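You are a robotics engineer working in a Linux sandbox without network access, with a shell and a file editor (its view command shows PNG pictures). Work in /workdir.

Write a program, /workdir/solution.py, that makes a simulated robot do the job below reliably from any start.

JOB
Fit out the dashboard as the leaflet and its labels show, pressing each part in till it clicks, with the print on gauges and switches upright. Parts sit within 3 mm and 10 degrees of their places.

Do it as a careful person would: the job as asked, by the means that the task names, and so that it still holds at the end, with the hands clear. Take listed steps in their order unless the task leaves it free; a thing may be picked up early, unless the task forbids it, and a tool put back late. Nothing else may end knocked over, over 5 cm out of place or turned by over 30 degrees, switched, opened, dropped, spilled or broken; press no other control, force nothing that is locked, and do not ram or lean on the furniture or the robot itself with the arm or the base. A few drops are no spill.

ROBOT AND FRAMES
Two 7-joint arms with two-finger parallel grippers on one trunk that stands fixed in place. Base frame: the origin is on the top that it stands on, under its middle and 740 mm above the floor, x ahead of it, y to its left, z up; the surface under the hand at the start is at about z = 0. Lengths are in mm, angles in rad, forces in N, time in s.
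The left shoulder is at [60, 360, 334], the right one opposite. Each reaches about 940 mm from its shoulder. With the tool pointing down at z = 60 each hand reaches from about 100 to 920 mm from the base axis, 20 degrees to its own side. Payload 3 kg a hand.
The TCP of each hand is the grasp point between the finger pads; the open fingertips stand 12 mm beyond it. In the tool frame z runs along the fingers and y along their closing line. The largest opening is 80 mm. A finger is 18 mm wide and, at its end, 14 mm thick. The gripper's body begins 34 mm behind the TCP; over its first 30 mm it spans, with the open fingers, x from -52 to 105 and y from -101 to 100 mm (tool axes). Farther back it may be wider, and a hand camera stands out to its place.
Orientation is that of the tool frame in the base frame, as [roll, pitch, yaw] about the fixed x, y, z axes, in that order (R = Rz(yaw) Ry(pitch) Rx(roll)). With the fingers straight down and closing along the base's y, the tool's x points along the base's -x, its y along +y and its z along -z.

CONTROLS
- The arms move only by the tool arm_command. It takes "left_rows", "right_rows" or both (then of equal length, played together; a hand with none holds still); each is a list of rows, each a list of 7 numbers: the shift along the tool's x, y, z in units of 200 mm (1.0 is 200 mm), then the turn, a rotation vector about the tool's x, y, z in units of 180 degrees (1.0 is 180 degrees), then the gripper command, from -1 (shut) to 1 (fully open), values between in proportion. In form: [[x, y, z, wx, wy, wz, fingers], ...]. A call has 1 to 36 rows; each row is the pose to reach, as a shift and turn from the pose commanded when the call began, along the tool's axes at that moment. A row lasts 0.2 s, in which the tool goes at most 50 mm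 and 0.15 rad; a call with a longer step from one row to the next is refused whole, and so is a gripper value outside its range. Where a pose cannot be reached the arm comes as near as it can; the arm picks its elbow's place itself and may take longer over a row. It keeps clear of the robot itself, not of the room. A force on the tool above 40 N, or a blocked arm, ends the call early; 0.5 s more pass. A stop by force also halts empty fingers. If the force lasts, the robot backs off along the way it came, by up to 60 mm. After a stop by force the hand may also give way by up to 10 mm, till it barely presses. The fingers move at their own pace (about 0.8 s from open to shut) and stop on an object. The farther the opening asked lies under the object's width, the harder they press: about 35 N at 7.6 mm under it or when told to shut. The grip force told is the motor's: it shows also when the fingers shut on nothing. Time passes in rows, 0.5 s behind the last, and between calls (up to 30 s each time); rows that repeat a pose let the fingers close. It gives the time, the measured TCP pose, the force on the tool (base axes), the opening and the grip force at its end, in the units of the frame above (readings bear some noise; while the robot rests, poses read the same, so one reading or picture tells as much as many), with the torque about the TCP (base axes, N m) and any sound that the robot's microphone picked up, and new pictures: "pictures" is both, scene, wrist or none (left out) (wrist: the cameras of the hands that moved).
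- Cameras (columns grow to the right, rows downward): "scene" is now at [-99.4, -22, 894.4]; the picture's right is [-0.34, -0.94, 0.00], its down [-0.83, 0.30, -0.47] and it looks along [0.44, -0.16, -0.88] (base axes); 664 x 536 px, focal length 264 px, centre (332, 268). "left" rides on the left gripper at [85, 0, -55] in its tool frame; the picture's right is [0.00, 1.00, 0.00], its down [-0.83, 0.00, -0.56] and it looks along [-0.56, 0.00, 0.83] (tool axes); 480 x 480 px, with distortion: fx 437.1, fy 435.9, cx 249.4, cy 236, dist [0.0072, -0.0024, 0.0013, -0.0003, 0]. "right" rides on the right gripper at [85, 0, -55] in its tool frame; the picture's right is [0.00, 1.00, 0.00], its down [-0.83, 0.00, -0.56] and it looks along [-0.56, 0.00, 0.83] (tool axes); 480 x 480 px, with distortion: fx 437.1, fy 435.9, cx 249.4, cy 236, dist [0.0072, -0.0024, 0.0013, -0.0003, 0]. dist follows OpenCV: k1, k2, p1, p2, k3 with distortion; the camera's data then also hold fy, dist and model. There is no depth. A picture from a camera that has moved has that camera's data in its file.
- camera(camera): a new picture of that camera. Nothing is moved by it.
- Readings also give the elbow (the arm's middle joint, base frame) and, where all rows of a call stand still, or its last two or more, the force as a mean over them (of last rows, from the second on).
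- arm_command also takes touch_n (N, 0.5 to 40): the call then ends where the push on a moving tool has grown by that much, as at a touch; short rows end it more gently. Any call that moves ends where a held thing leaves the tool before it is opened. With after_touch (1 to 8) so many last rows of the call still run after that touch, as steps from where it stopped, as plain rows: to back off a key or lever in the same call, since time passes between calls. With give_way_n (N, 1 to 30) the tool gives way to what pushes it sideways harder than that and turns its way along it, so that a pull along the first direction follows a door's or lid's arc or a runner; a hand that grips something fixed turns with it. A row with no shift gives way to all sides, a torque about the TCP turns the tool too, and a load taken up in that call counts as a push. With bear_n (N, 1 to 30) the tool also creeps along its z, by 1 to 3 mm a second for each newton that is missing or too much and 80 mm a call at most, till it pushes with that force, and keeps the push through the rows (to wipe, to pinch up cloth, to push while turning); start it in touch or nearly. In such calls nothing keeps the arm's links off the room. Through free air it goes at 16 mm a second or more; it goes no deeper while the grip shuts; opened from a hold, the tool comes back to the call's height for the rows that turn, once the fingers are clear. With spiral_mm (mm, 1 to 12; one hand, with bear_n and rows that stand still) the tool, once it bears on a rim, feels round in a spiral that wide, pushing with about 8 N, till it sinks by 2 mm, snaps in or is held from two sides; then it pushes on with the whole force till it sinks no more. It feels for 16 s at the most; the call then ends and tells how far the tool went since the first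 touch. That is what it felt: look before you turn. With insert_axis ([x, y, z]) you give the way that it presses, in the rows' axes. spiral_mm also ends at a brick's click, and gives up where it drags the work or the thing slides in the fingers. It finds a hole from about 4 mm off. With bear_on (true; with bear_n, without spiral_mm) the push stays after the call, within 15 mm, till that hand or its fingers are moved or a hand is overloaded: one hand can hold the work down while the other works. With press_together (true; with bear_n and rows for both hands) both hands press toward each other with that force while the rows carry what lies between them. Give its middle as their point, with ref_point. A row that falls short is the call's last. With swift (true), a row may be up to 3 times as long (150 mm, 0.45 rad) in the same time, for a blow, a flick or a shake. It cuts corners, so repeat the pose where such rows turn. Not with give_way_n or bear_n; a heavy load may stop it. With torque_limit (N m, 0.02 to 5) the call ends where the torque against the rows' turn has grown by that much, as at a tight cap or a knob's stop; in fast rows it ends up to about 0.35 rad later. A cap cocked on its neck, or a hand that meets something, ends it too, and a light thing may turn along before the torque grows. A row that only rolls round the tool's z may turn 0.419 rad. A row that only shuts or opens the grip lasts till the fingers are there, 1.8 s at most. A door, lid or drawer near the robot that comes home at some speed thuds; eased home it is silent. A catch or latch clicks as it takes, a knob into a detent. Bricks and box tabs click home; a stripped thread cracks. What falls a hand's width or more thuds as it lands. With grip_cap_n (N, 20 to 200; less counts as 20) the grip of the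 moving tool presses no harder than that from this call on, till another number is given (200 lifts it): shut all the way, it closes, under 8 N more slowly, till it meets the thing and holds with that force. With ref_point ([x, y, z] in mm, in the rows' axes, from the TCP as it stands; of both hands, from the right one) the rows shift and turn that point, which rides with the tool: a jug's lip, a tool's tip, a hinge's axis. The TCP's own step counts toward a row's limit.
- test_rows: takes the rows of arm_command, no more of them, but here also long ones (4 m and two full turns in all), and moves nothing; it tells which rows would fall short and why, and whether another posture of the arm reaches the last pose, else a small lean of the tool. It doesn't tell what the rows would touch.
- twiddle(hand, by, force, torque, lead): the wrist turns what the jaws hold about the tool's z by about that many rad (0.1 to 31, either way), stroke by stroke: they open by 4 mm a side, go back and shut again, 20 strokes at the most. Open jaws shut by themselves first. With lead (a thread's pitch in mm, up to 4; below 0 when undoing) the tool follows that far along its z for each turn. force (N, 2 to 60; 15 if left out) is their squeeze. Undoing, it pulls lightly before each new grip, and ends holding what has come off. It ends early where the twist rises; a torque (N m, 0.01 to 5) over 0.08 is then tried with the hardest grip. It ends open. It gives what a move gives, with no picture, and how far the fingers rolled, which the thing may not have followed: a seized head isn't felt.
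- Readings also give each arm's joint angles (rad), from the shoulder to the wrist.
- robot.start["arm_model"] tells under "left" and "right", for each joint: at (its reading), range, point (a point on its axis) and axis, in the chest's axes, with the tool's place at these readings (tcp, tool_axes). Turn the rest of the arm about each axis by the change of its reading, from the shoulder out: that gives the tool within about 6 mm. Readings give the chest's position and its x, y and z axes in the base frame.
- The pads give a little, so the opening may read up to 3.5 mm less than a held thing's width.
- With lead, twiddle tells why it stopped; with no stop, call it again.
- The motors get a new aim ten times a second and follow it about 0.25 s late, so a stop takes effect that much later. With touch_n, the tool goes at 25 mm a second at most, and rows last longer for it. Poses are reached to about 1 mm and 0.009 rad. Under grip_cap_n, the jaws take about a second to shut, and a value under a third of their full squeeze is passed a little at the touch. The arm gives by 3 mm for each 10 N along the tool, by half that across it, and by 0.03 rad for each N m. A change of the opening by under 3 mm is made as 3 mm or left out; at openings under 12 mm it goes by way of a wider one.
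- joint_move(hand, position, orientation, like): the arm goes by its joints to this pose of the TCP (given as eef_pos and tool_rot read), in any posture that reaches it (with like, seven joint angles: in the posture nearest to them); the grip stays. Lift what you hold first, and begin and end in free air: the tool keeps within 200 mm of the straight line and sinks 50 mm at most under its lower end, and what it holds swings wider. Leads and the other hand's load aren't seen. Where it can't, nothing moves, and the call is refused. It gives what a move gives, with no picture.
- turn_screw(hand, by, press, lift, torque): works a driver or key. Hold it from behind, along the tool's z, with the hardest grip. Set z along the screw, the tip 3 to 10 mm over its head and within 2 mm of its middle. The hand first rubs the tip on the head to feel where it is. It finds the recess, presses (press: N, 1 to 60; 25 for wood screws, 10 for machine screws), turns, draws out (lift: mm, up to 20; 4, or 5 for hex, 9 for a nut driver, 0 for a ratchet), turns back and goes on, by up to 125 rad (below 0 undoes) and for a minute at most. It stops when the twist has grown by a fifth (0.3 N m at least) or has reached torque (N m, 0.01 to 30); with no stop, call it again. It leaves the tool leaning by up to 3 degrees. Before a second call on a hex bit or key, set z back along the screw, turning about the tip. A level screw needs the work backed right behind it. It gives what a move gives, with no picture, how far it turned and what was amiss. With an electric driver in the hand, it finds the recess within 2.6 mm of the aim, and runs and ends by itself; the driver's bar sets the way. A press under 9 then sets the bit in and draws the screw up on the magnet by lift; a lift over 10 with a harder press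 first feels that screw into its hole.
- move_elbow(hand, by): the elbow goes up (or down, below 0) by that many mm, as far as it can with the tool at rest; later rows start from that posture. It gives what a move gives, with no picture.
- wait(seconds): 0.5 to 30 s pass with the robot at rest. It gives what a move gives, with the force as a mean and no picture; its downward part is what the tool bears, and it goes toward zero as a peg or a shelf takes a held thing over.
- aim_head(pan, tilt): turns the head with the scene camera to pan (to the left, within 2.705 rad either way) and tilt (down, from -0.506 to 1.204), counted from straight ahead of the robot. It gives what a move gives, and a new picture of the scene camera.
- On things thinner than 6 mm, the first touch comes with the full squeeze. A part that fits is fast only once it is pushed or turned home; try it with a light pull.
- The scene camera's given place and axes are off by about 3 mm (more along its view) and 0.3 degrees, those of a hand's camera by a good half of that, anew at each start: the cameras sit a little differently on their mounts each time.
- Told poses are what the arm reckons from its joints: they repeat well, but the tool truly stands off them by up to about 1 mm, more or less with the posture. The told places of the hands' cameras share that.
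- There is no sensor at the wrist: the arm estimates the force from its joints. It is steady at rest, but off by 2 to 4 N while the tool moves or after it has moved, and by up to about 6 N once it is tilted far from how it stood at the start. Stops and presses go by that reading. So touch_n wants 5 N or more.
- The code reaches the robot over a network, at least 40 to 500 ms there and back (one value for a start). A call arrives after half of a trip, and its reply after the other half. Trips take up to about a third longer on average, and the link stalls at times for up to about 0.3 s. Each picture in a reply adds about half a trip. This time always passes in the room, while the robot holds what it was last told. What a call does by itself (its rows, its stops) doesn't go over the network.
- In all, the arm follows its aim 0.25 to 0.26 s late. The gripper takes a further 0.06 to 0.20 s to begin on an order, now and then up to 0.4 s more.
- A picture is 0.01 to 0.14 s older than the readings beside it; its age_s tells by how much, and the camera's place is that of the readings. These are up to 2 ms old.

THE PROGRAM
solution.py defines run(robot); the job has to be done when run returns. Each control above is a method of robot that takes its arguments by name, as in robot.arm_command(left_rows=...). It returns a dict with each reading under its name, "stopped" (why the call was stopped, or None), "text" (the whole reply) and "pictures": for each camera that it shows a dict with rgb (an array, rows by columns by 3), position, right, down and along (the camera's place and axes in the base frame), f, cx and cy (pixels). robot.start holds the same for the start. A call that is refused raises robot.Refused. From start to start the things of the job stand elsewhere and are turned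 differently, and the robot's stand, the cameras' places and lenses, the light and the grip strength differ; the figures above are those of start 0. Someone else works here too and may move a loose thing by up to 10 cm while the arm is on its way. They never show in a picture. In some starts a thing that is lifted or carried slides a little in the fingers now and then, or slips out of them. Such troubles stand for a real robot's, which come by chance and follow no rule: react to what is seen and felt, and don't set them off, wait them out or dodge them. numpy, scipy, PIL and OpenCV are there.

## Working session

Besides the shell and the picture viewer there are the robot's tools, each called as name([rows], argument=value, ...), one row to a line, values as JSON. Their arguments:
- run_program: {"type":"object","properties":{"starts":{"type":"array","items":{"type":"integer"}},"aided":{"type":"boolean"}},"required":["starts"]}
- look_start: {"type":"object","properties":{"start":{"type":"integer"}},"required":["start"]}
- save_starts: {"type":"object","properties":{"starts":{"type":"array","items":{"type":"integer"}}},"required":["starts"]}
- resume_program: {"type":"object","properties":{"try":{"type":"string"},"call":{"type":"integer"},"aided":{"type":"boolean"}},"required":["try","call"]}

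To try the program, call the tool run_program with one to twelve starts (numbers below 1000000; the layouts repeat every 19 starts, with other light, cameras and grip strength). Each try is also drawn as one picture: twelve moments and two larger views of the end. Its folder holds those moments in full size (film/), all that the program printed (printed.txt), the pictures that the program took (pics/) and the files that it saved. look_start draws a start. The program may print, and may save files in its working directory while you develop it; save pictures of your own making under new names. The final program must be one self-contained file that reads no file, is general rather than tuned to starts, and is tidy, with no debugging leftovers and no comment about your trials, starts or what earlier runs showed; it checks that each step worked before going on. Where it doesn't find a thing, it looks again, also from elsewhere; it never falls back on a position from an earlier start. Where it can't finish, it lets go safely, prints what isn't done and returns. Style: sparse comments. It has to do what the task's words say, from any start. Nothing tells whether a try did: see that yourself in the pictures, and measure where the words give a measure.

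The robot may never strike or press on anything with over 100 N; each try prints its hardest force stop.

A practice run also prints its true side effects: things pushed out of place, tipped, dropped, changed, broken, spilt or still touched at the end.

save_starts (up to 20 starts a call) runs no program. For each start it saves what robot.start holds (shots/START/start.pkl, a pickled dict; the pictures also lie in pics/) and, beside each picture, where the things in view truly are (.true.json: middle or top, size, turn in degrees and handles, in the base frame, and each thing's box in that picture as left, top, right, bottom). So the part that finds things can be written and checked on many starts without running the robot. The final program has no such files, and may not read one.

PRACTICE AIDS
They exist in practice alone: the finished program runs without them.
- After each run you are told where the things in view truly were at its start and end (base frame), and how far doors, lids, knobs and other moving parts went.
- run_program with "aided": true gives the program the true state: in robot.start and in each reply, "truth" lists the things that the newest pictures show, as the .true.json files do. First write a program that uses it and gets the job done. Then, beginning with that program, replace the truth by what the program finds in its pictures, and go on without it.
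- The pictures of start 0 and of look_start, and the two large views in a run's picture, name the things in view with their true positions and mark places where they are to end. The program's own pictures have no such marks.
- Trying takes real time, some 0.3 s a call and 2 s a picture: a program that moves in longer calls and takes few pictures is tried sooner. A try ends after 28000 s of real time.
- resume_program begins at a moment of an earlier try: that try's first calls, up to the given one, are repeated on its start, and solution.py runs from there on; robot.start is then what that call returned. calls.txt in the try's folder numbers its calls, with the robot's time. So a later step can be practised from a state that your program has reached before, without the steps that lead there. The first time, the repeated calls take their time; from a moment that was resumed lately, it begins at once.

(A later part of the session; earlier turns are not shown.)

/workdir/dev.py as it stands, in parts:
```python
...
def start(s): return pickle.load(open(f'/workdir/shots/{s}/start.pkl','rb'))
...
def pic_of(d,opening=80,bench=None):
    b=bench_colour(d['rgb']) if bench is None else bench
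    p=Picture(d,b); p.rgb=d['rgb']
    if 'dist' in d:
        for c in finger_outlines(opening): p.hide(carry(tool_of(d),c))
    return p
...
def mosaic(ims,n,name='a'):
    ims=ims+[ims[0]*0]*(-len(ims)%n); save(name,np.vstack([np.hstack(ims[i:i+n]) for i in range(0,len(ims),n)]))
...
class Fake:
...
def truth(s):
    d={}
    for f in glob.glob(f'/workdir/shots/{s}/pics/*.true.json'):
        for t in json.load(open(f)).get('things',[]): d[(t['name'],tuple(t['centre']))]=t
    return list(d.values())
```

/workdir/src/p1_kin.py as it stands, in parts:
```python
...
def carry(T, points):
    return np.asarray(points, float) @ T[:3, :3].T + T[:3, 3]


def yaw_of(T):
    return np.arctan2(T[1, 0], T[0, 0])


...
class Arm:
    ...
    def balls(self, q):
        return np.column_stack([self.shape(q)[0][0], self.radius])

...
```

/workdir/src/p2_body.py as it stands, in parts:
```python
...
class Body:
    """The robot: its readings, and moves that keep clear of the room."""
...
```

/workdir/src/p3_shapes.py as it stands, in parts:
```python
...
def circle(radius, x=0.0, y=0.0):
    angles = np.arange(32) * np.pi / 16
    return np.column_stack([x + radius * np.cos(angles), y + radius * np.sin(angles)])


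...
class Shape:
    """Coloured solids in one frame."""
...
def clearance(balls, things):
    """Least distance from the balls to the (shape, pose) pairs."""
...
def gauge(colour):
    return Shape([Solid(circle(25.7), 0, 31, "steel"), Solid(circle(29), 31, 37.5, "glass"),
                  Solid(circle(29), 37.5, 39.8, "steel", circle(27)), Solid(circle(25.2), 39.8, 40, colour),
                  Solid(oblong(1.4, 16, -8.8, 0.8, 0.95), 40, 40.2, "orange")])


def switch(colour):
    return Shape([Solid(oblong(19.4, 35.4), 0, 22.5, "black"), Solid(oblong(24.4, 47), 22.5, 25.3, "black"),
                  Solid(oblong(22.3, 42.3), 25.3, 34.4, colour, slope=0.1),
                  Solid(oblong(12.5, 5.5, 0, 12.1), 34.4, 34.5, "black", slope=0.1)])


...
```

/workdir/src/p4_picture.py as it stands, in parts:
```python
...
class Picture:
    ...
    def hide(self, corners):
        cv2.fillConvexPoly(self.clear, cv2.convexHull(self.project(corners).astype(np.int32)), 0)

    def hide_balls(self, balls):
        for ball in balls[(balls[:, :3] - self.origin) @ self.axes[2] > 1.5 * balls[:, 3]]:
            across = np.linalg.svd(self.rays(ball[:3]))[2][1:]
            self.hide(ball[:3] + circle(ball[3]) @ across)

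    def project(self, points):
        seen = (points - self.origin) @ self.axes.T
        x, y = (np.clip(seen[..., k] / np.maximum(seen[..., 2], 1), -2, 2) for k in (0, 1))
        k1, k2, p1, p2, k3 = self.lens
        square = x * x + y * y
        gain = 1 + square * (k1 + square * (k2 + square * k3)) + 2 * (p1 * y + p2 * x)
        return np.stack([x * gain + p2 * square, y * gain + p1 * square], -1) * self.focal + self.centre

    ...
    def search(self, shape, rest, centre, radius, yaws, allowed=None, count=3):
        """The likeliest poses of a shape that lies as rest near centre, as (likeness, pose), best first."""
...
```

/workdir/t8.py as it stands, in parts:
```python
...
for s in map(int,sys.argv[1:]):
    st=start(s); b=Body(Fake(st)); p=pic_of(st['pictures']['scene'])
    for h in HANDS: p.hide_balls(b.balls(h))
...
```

View /workdir/v/a.png

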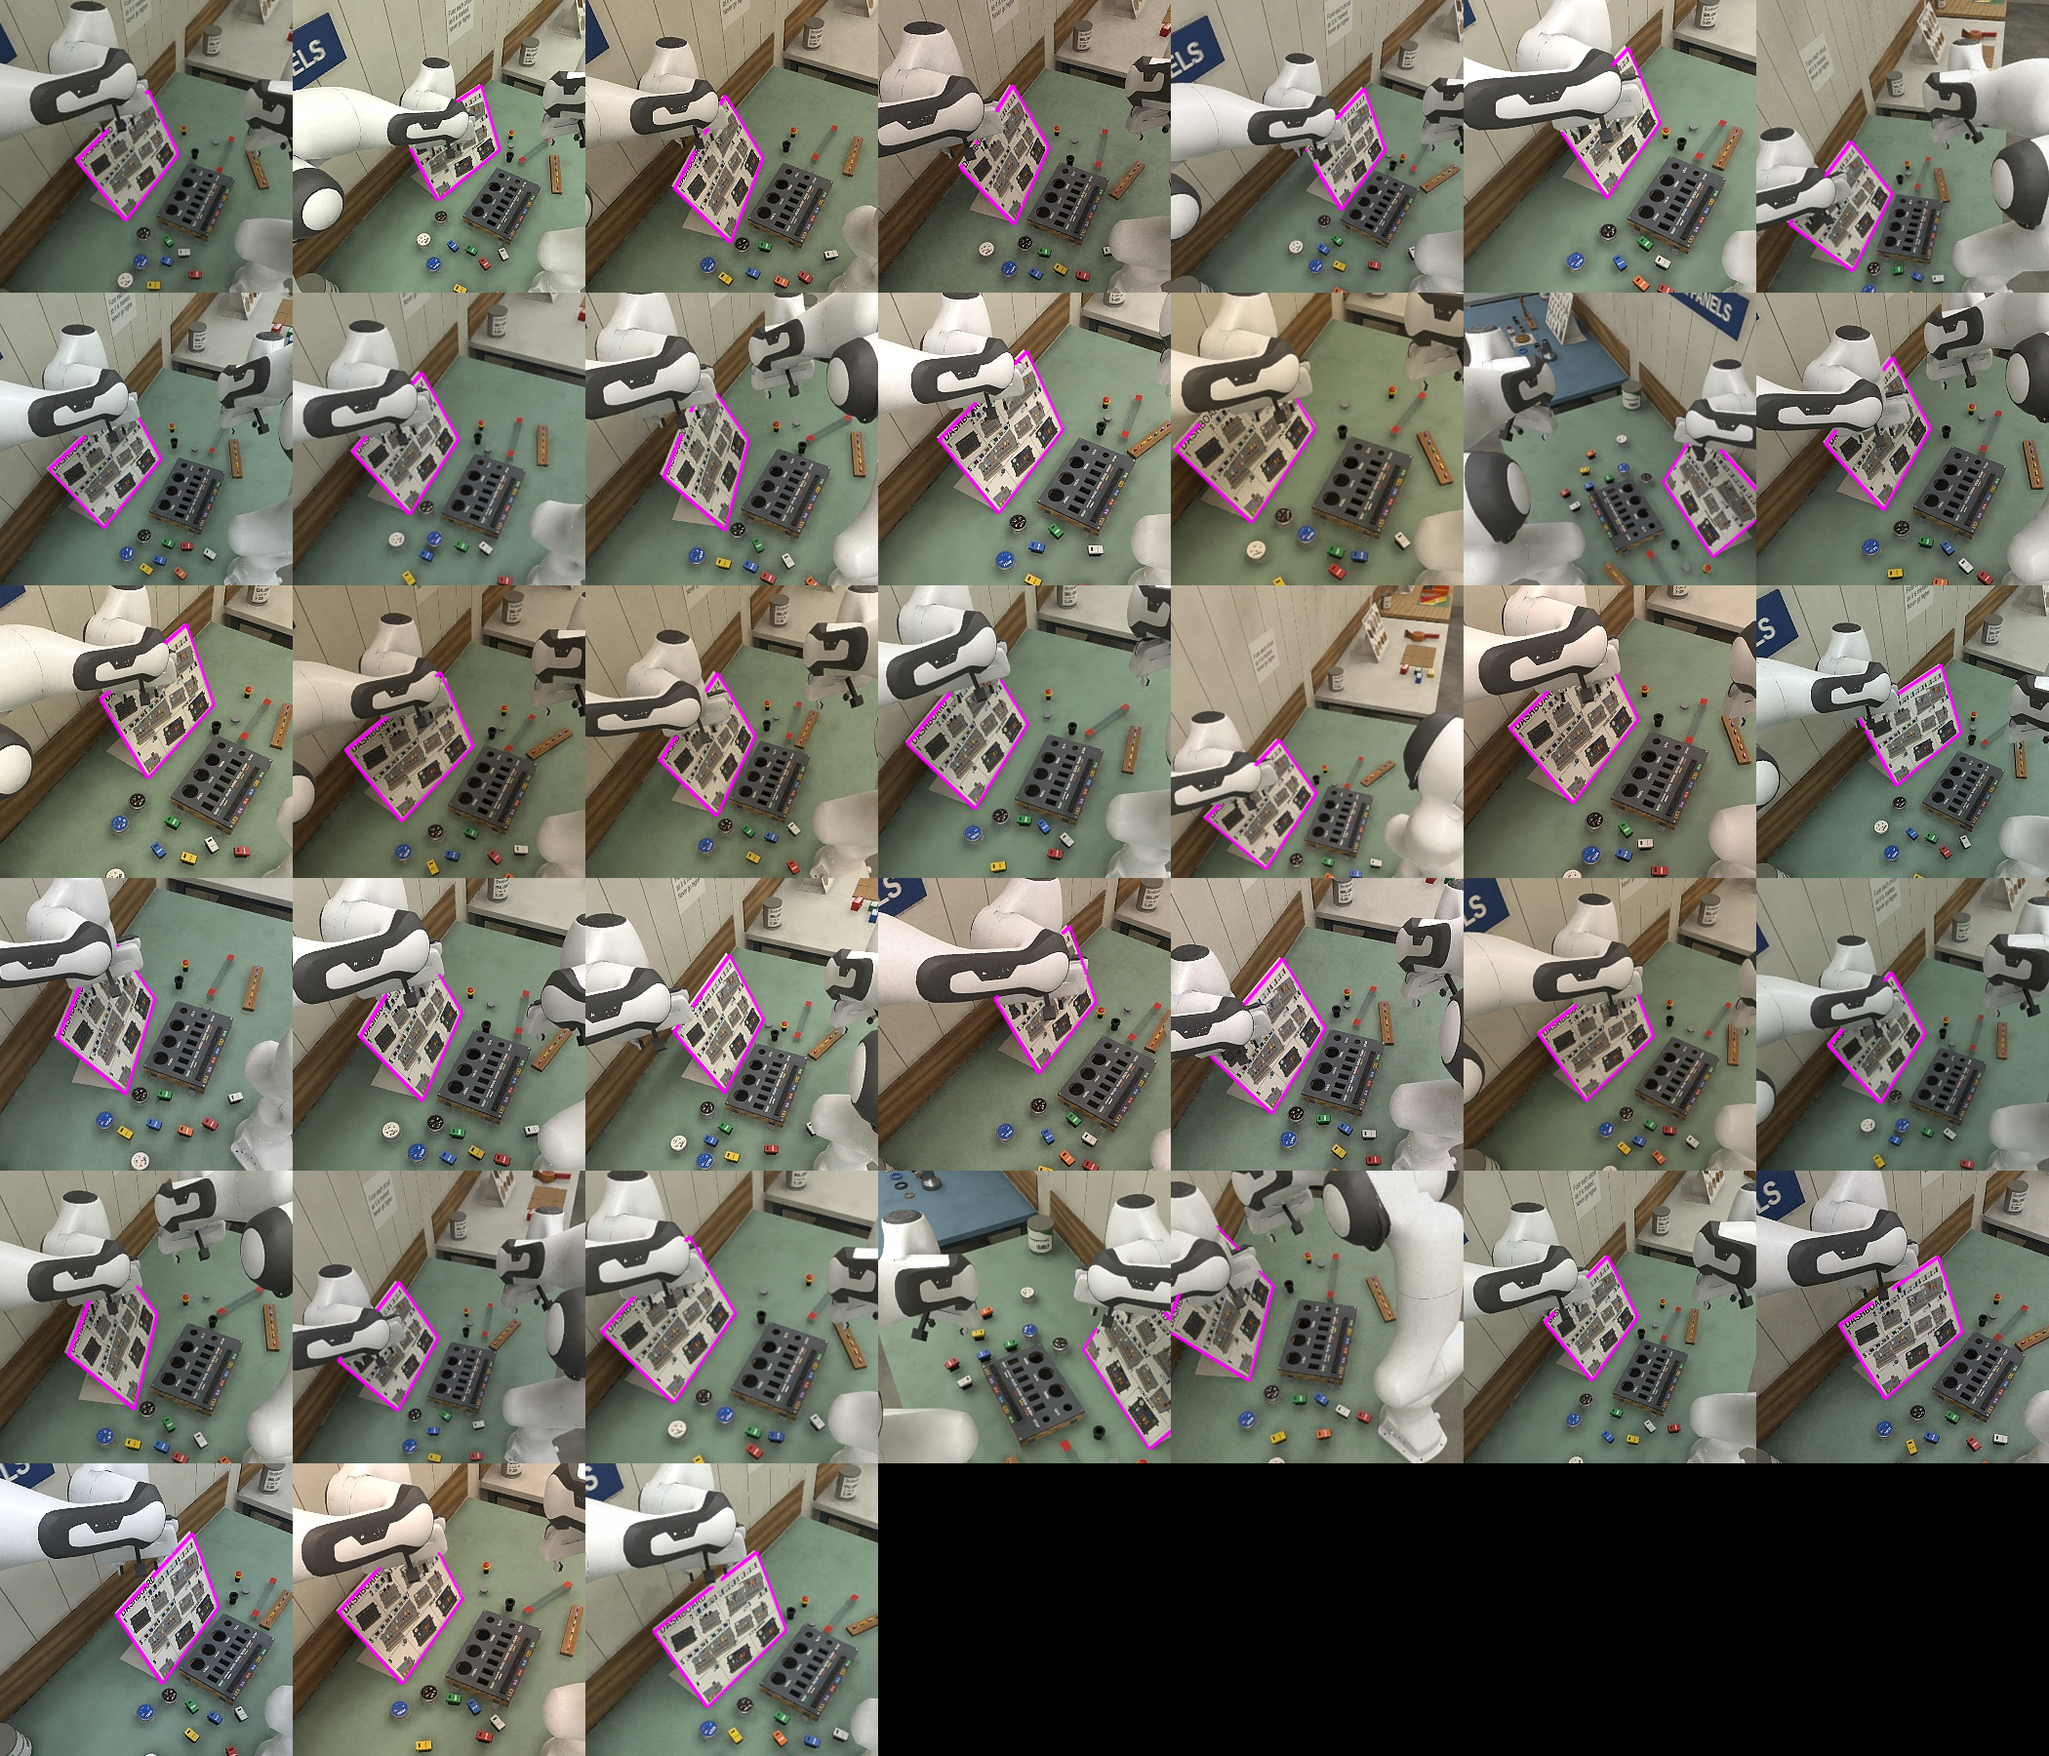

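```bash
cd /workdir && cat > t9.py <<'EOF'
from dev import *
R=pickle.load(open('pl.pkl','rb')); I=np.eye(4)
Y=lambda n,full=2*np.pi: np.arange(n)*full/n
PARTS=[('gauge',c,gauge(c),Y(1)) for c in ('white','dark','blue')]+[('switch',c,switch(c),Y(12)) for c in SWITCH_COLOURS.values()]+[('cover','',COVER,Y(36,np.pi)),('stand','',Shape(STAND),Y(24,np.pi)),('outlet','',OUTLET,Y(1)),('stop','',STOP,Y(1)),('cap','',CAP,Y(1))]
ims=[];out={}
for s in map(int,sys.argv[1:]):
    st=start(s); b=Body(Fake(st)); p=pic_of(st['pictures']['scene']); P,L=R[s]; t=time.time()
    for h in HANDS: p.hide_balls(b.balls(h))
    p.hide_balls(MAST_BALLS); p.hide(carry(P,PANEL.corners)); p.hide(carry(L,LEAFLET.corners))
    def allowed(xy):
        uv=(xy-P[:2,3])@P[:2,:2]; return (uv[...,1]>-370)&(uv[...,1]<420)
    C=[]
    for k,(n,c,sh,ys) in enumerate(PARTS):
        for u in (-340,340): C+=[(l,k,T) for l,T in p.search(sh,I,carry(P,(u,0,0)),320,ys+yaw_of(P),allowed)]
    C.sort(key=lambda c:-c[0]); got={}; nxt={}
    for l,k,T in C:
        sh=PARTS[k][2]; pts=carry(T,np.linspace(-1,1,9)[:,None]*(max(sh.size[0]-sh.size[1],0)/2,0,0)+(0,0,10))
        if clearance(np.column_stack([pts,np.full(9,8)]),[(PARTS[j][2],got[j][1]) for j in got])>0:
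            if k not in got: got[k]=(l,T)
            else: nxt.setdefault(k,l)
    tr=truth(s); line=''; out[s]=got
    for k in range(len(PARTS)):
        if k not in got: line+=' --'; continue
        l,T=got[k]; d=[norm(np.array(t['centre'][:2])-T[:2,3]) for t in tr if PARTS[k][0] in t['name'] and not(PARTS[k][0]=='outlet' and 'cap' in t['name'])]
        line+=' %2d/%2d'%(l*100,nxt.get(k,0)*100)+('!' if d and min(d)>14 else ' ')
    print('%2d'%s,line,'%.0fs'%(time.time()-t))
    im=cv2.resize(p.rgb,None,fx=2,fy=2)
    for k,(l,T) in got.items():
        x,y=(p.project(T[:3,3])*2).astype(int); cv2.putText(im,PARTS[k][0][:3]+PARTS[k][1][:2],(x+8,y+5),0,.4,(255,255,0),1); cv2.circle(im,(x,y),2,(255,0,255),-1)
    x,y=(p.project(P[:3,3])*2).astype(int); ims.append(np.pad(im,((300,300),(300,300),(0,0)))[y+60:y+620,x+90:x+490])
mosaic(ims[:15],5); pickle.dump(out,open('found%s.pkl'%sys.argv[1],'wb'))
EOF
python t9.py $(seq 0 18) > o1.txt & python t9.py $(seq 19 37) > o2.txt; wait; cat o1.txt o2.txt
```

```text
 0  95/67  84/ 0  90/ 0  78/49  80/73  87/47  86/ 0  88/ 0  78/ 0  90/ 0! 89/ 0  90/ 0  82/ 0  83/60  6s
 1  92/65  86/52  94/ 0  81/44  88/74  90/51  86/ 0  82/ 0  82/ 0  81/ 0! 92/ 0  93/ 0  86/ 0  84/62  5s
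 2  95/71  85/72  94/36  78/63  88/81  91/67  86/ 0  90/ 0  80/ 0  84/ 0  94/53  94/81  88/ 0  80/61  6s
 3  94/72  86/65  94/33  80/64  77/77  88/56  88/ 0  83/ 0  79/ 0  90/ 0  93/ 0  94/78  88/ 0  90/67  6s
 4  94/71  87/63  92/ 0  81/43  77/74! 88/47  84/ 0  89/ 0  81/ 0  80/ 0  93/ 0  90/79  83/ 0  87/64  5s
 5  95/68  85/69  91/ 0  75/43  91/79  91/50  84/ 0  88/ 0  82/ 0  85/ 0! 93/ 0  95/82  87/ 0  93/62  8s
 6  96/72  81/ 0  90/ 0  75/40  78/77  85/47  84/ 0  86/ 0  76/ 0  82/ 0  91/ 0  88/ 0  80/ 0  90/69  6s
 7  96/66  88/ 0  90/ 0  79/43  81/79  87/48  88/ 0  88/ 0  78/ 0  81/ 0! 92/ 0  91/ 0  84/ 0  90/73  6s
 8  93/65  79/62  87/ 0  73/58  78/76  88/63  85/ 0  91/ 0  84/ 0  88/ 0! 93/ 0  89/68  83/ 0  92/66  7s
 9  95/67  87/62  90/38  75/63  86/81  85/67  83/65  90/57  82/ 0  81/75! 92/ 0  93/69  86/58  89/67  8s
10  91/75  87/64  94/ 0  78/39  92/78  88/51  84/ 0  88/ 0  75/ 0  88/ 0  92/ 0  95/80  90/ 0  90/69  8s
11  93/75  84/65  90/ 0  78/56  84/79  85/58  86/ 0  92/ 0  77/ 0  88/ 0  92/51  92/ 0  84/ 0  89/70  8s
12  89/71  83/70  86/ 0  79/ 0  85/74  85/37  82/ 0  81/ 0  83/ 0  87/ 0  93/ 0  91/80  88/ 0  94/65  6s
13  95/68  87/61  93/37  79/67  86/85  87/70  85/ 0  92/60  81/ 0  91/ 0  90/ 0  95/71  90/ 0  91/70  8s
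14  92/73  86/79  91/39  82/64  92/80  89/68  83/ 0  83/ 0  85/ 0  89/ 0  91/ 0  94/82  88/ 0  91/61  8s
15  96/68  84/66  91/29  77/51  85/76  89/56  86/84! 91/ 0  82/ 0  70/ 0! 90/ 0  92/ 0  83/71  89/71  8s
16  95/70  85/50  92/ 0  80/43  84/75  87/46  87/ 0  87/ 0  82/ 0  88/ 0  94/ 0  91/ 0  83/ 0  85/65  7s
17  93/75  87/63  89/ 0  77/41  88/76  84/48  86/ 0  91/ 0  82/ 0  81/ 0  91/49  93/79  85/ 0  90/69  8s
18  96/67  86/73  89/35  71/59  83/79  82/64  81/ 0  91/ 0  81/78  85/ 0  92/ 0  85/78  76/ 0  91/72  6s
19  94/72  86/61  93/ 0  79/44  89/78  88/48  87/ 0  89/ 0  81/ 0  91/ 0  87/ 0  95/83  89/ 0  92/72  7s
20  94/74  85/72  93/27  80/62  89/83  90/65  88/ 0  86/ 0  80/ 0  83/ 0! 86/ 0  94/57  87/ 0  87/64  6s
21  95/73  89/75  92/40  76/67  86/84  88/70  84/ 0  90/60  79/ 0  85/ 0  94/ 0  95/82  88/ 0  88/62  7s
22  93/73  86/69  94/ 0  79/43  90/77  88/48  89/ 0  86/ 0  80/ 0  90/ 0  92/ 0  95/82  89/ 0  90/60  7s
23  94/73  84/68  92/ 0  80/40  83/77! 89/ 0  86/ 0  88/ 0  82/ 0  87/ 0  88/ 0  92/80  85/ 0  93/61  7s
24  95/67  84/70  92/ 0  75/57  94/81  91/60  87/ 0  87/ 0  80/ 0  86/ 0  88/ 0  95/82  90/ 0  91/65  8s
25  94/70  84/64  93/35  77/62  86/85  85/69  88/ 0  83/53  75/ 0  87/ 0  92/ 0  94/69  89/ 0  91/72  8s
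26  96/62  85/64  91/ 0  75/44  77/76  87/49  86/ 0  87/ 0  82/ 0  88/ 0! 92/ 0  91/61  83/ 0  90/62  7s
27  95/67  86/63  89/27  76/45  77/76  88/47  85/ 0  92/ 0  86/ 0  86/ 0  92/ 0  91/ 0  81/ 0  92/67  6s
28  96/71  85/67  92/39  77/64  86/80  87/68  84/ 0  90/58  83/ 0  82/ 0  92/ 0  92/82  86/ 0  90/67  8s
29  95/72  85/65  91/34  76/56  79/77  86/58  82/ 0  89/ 0  75/ 0  86/ 0  91/ 0  88/62  79/ 0  89/67  6s
30  94/71  87/62  90/ 0  73/41  85/74  85/46  85/ 0  91/ 0  75/ 0  81/ 0! 87/ 0  90/81  82/ 0  92/74  8s
31  87/75  79/64  88/ 0  83/ 0  88/72  88/38  83/ 0  82/ 0  85/ 0  86/ 0  94/63  93/82  91/ 0  94/64  8s
32  96/74  84/69  88/38  76/65  82/81! 84/70  83/ 0  91/59  78/ 0  88/ 0  90/ 0  91/82  82/ 0  90/69  8s
33  93/76  87/78  91/42  79/57  85/78  90/63  91/ 0  87/ 0  82/ 0  88/ 0  92/ 0  93/61  83/ 0  91/70  6s
34  95/66  89/57  92/ 0  75/42  92/78  87/48  84/ 0  92/ 0  84/ 0  88/ 0  90/ 0  94/82  90/ 0  91/63  8s
35  92/70  88/62  92/30  78/68  93/88  89/71  89/ 0  87/ 0  82/ 0  89/ 0  94/ 0  95/81  90/ 0  94/67  7s
36  92/66  84/ 0  90/ 0  77/41  90/78  86/48  86/ 0  91/ 0  79/ 0  83/ 0  93/50  94/ 0  87/ 0  90/73  8s
37  95/72  86/68  89/41  74/61  81/79  84/65  83/ 0  91/ 0  82/ 0  87/ 0  91/ 0  89/82  83/ 0  90/69  8s
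```

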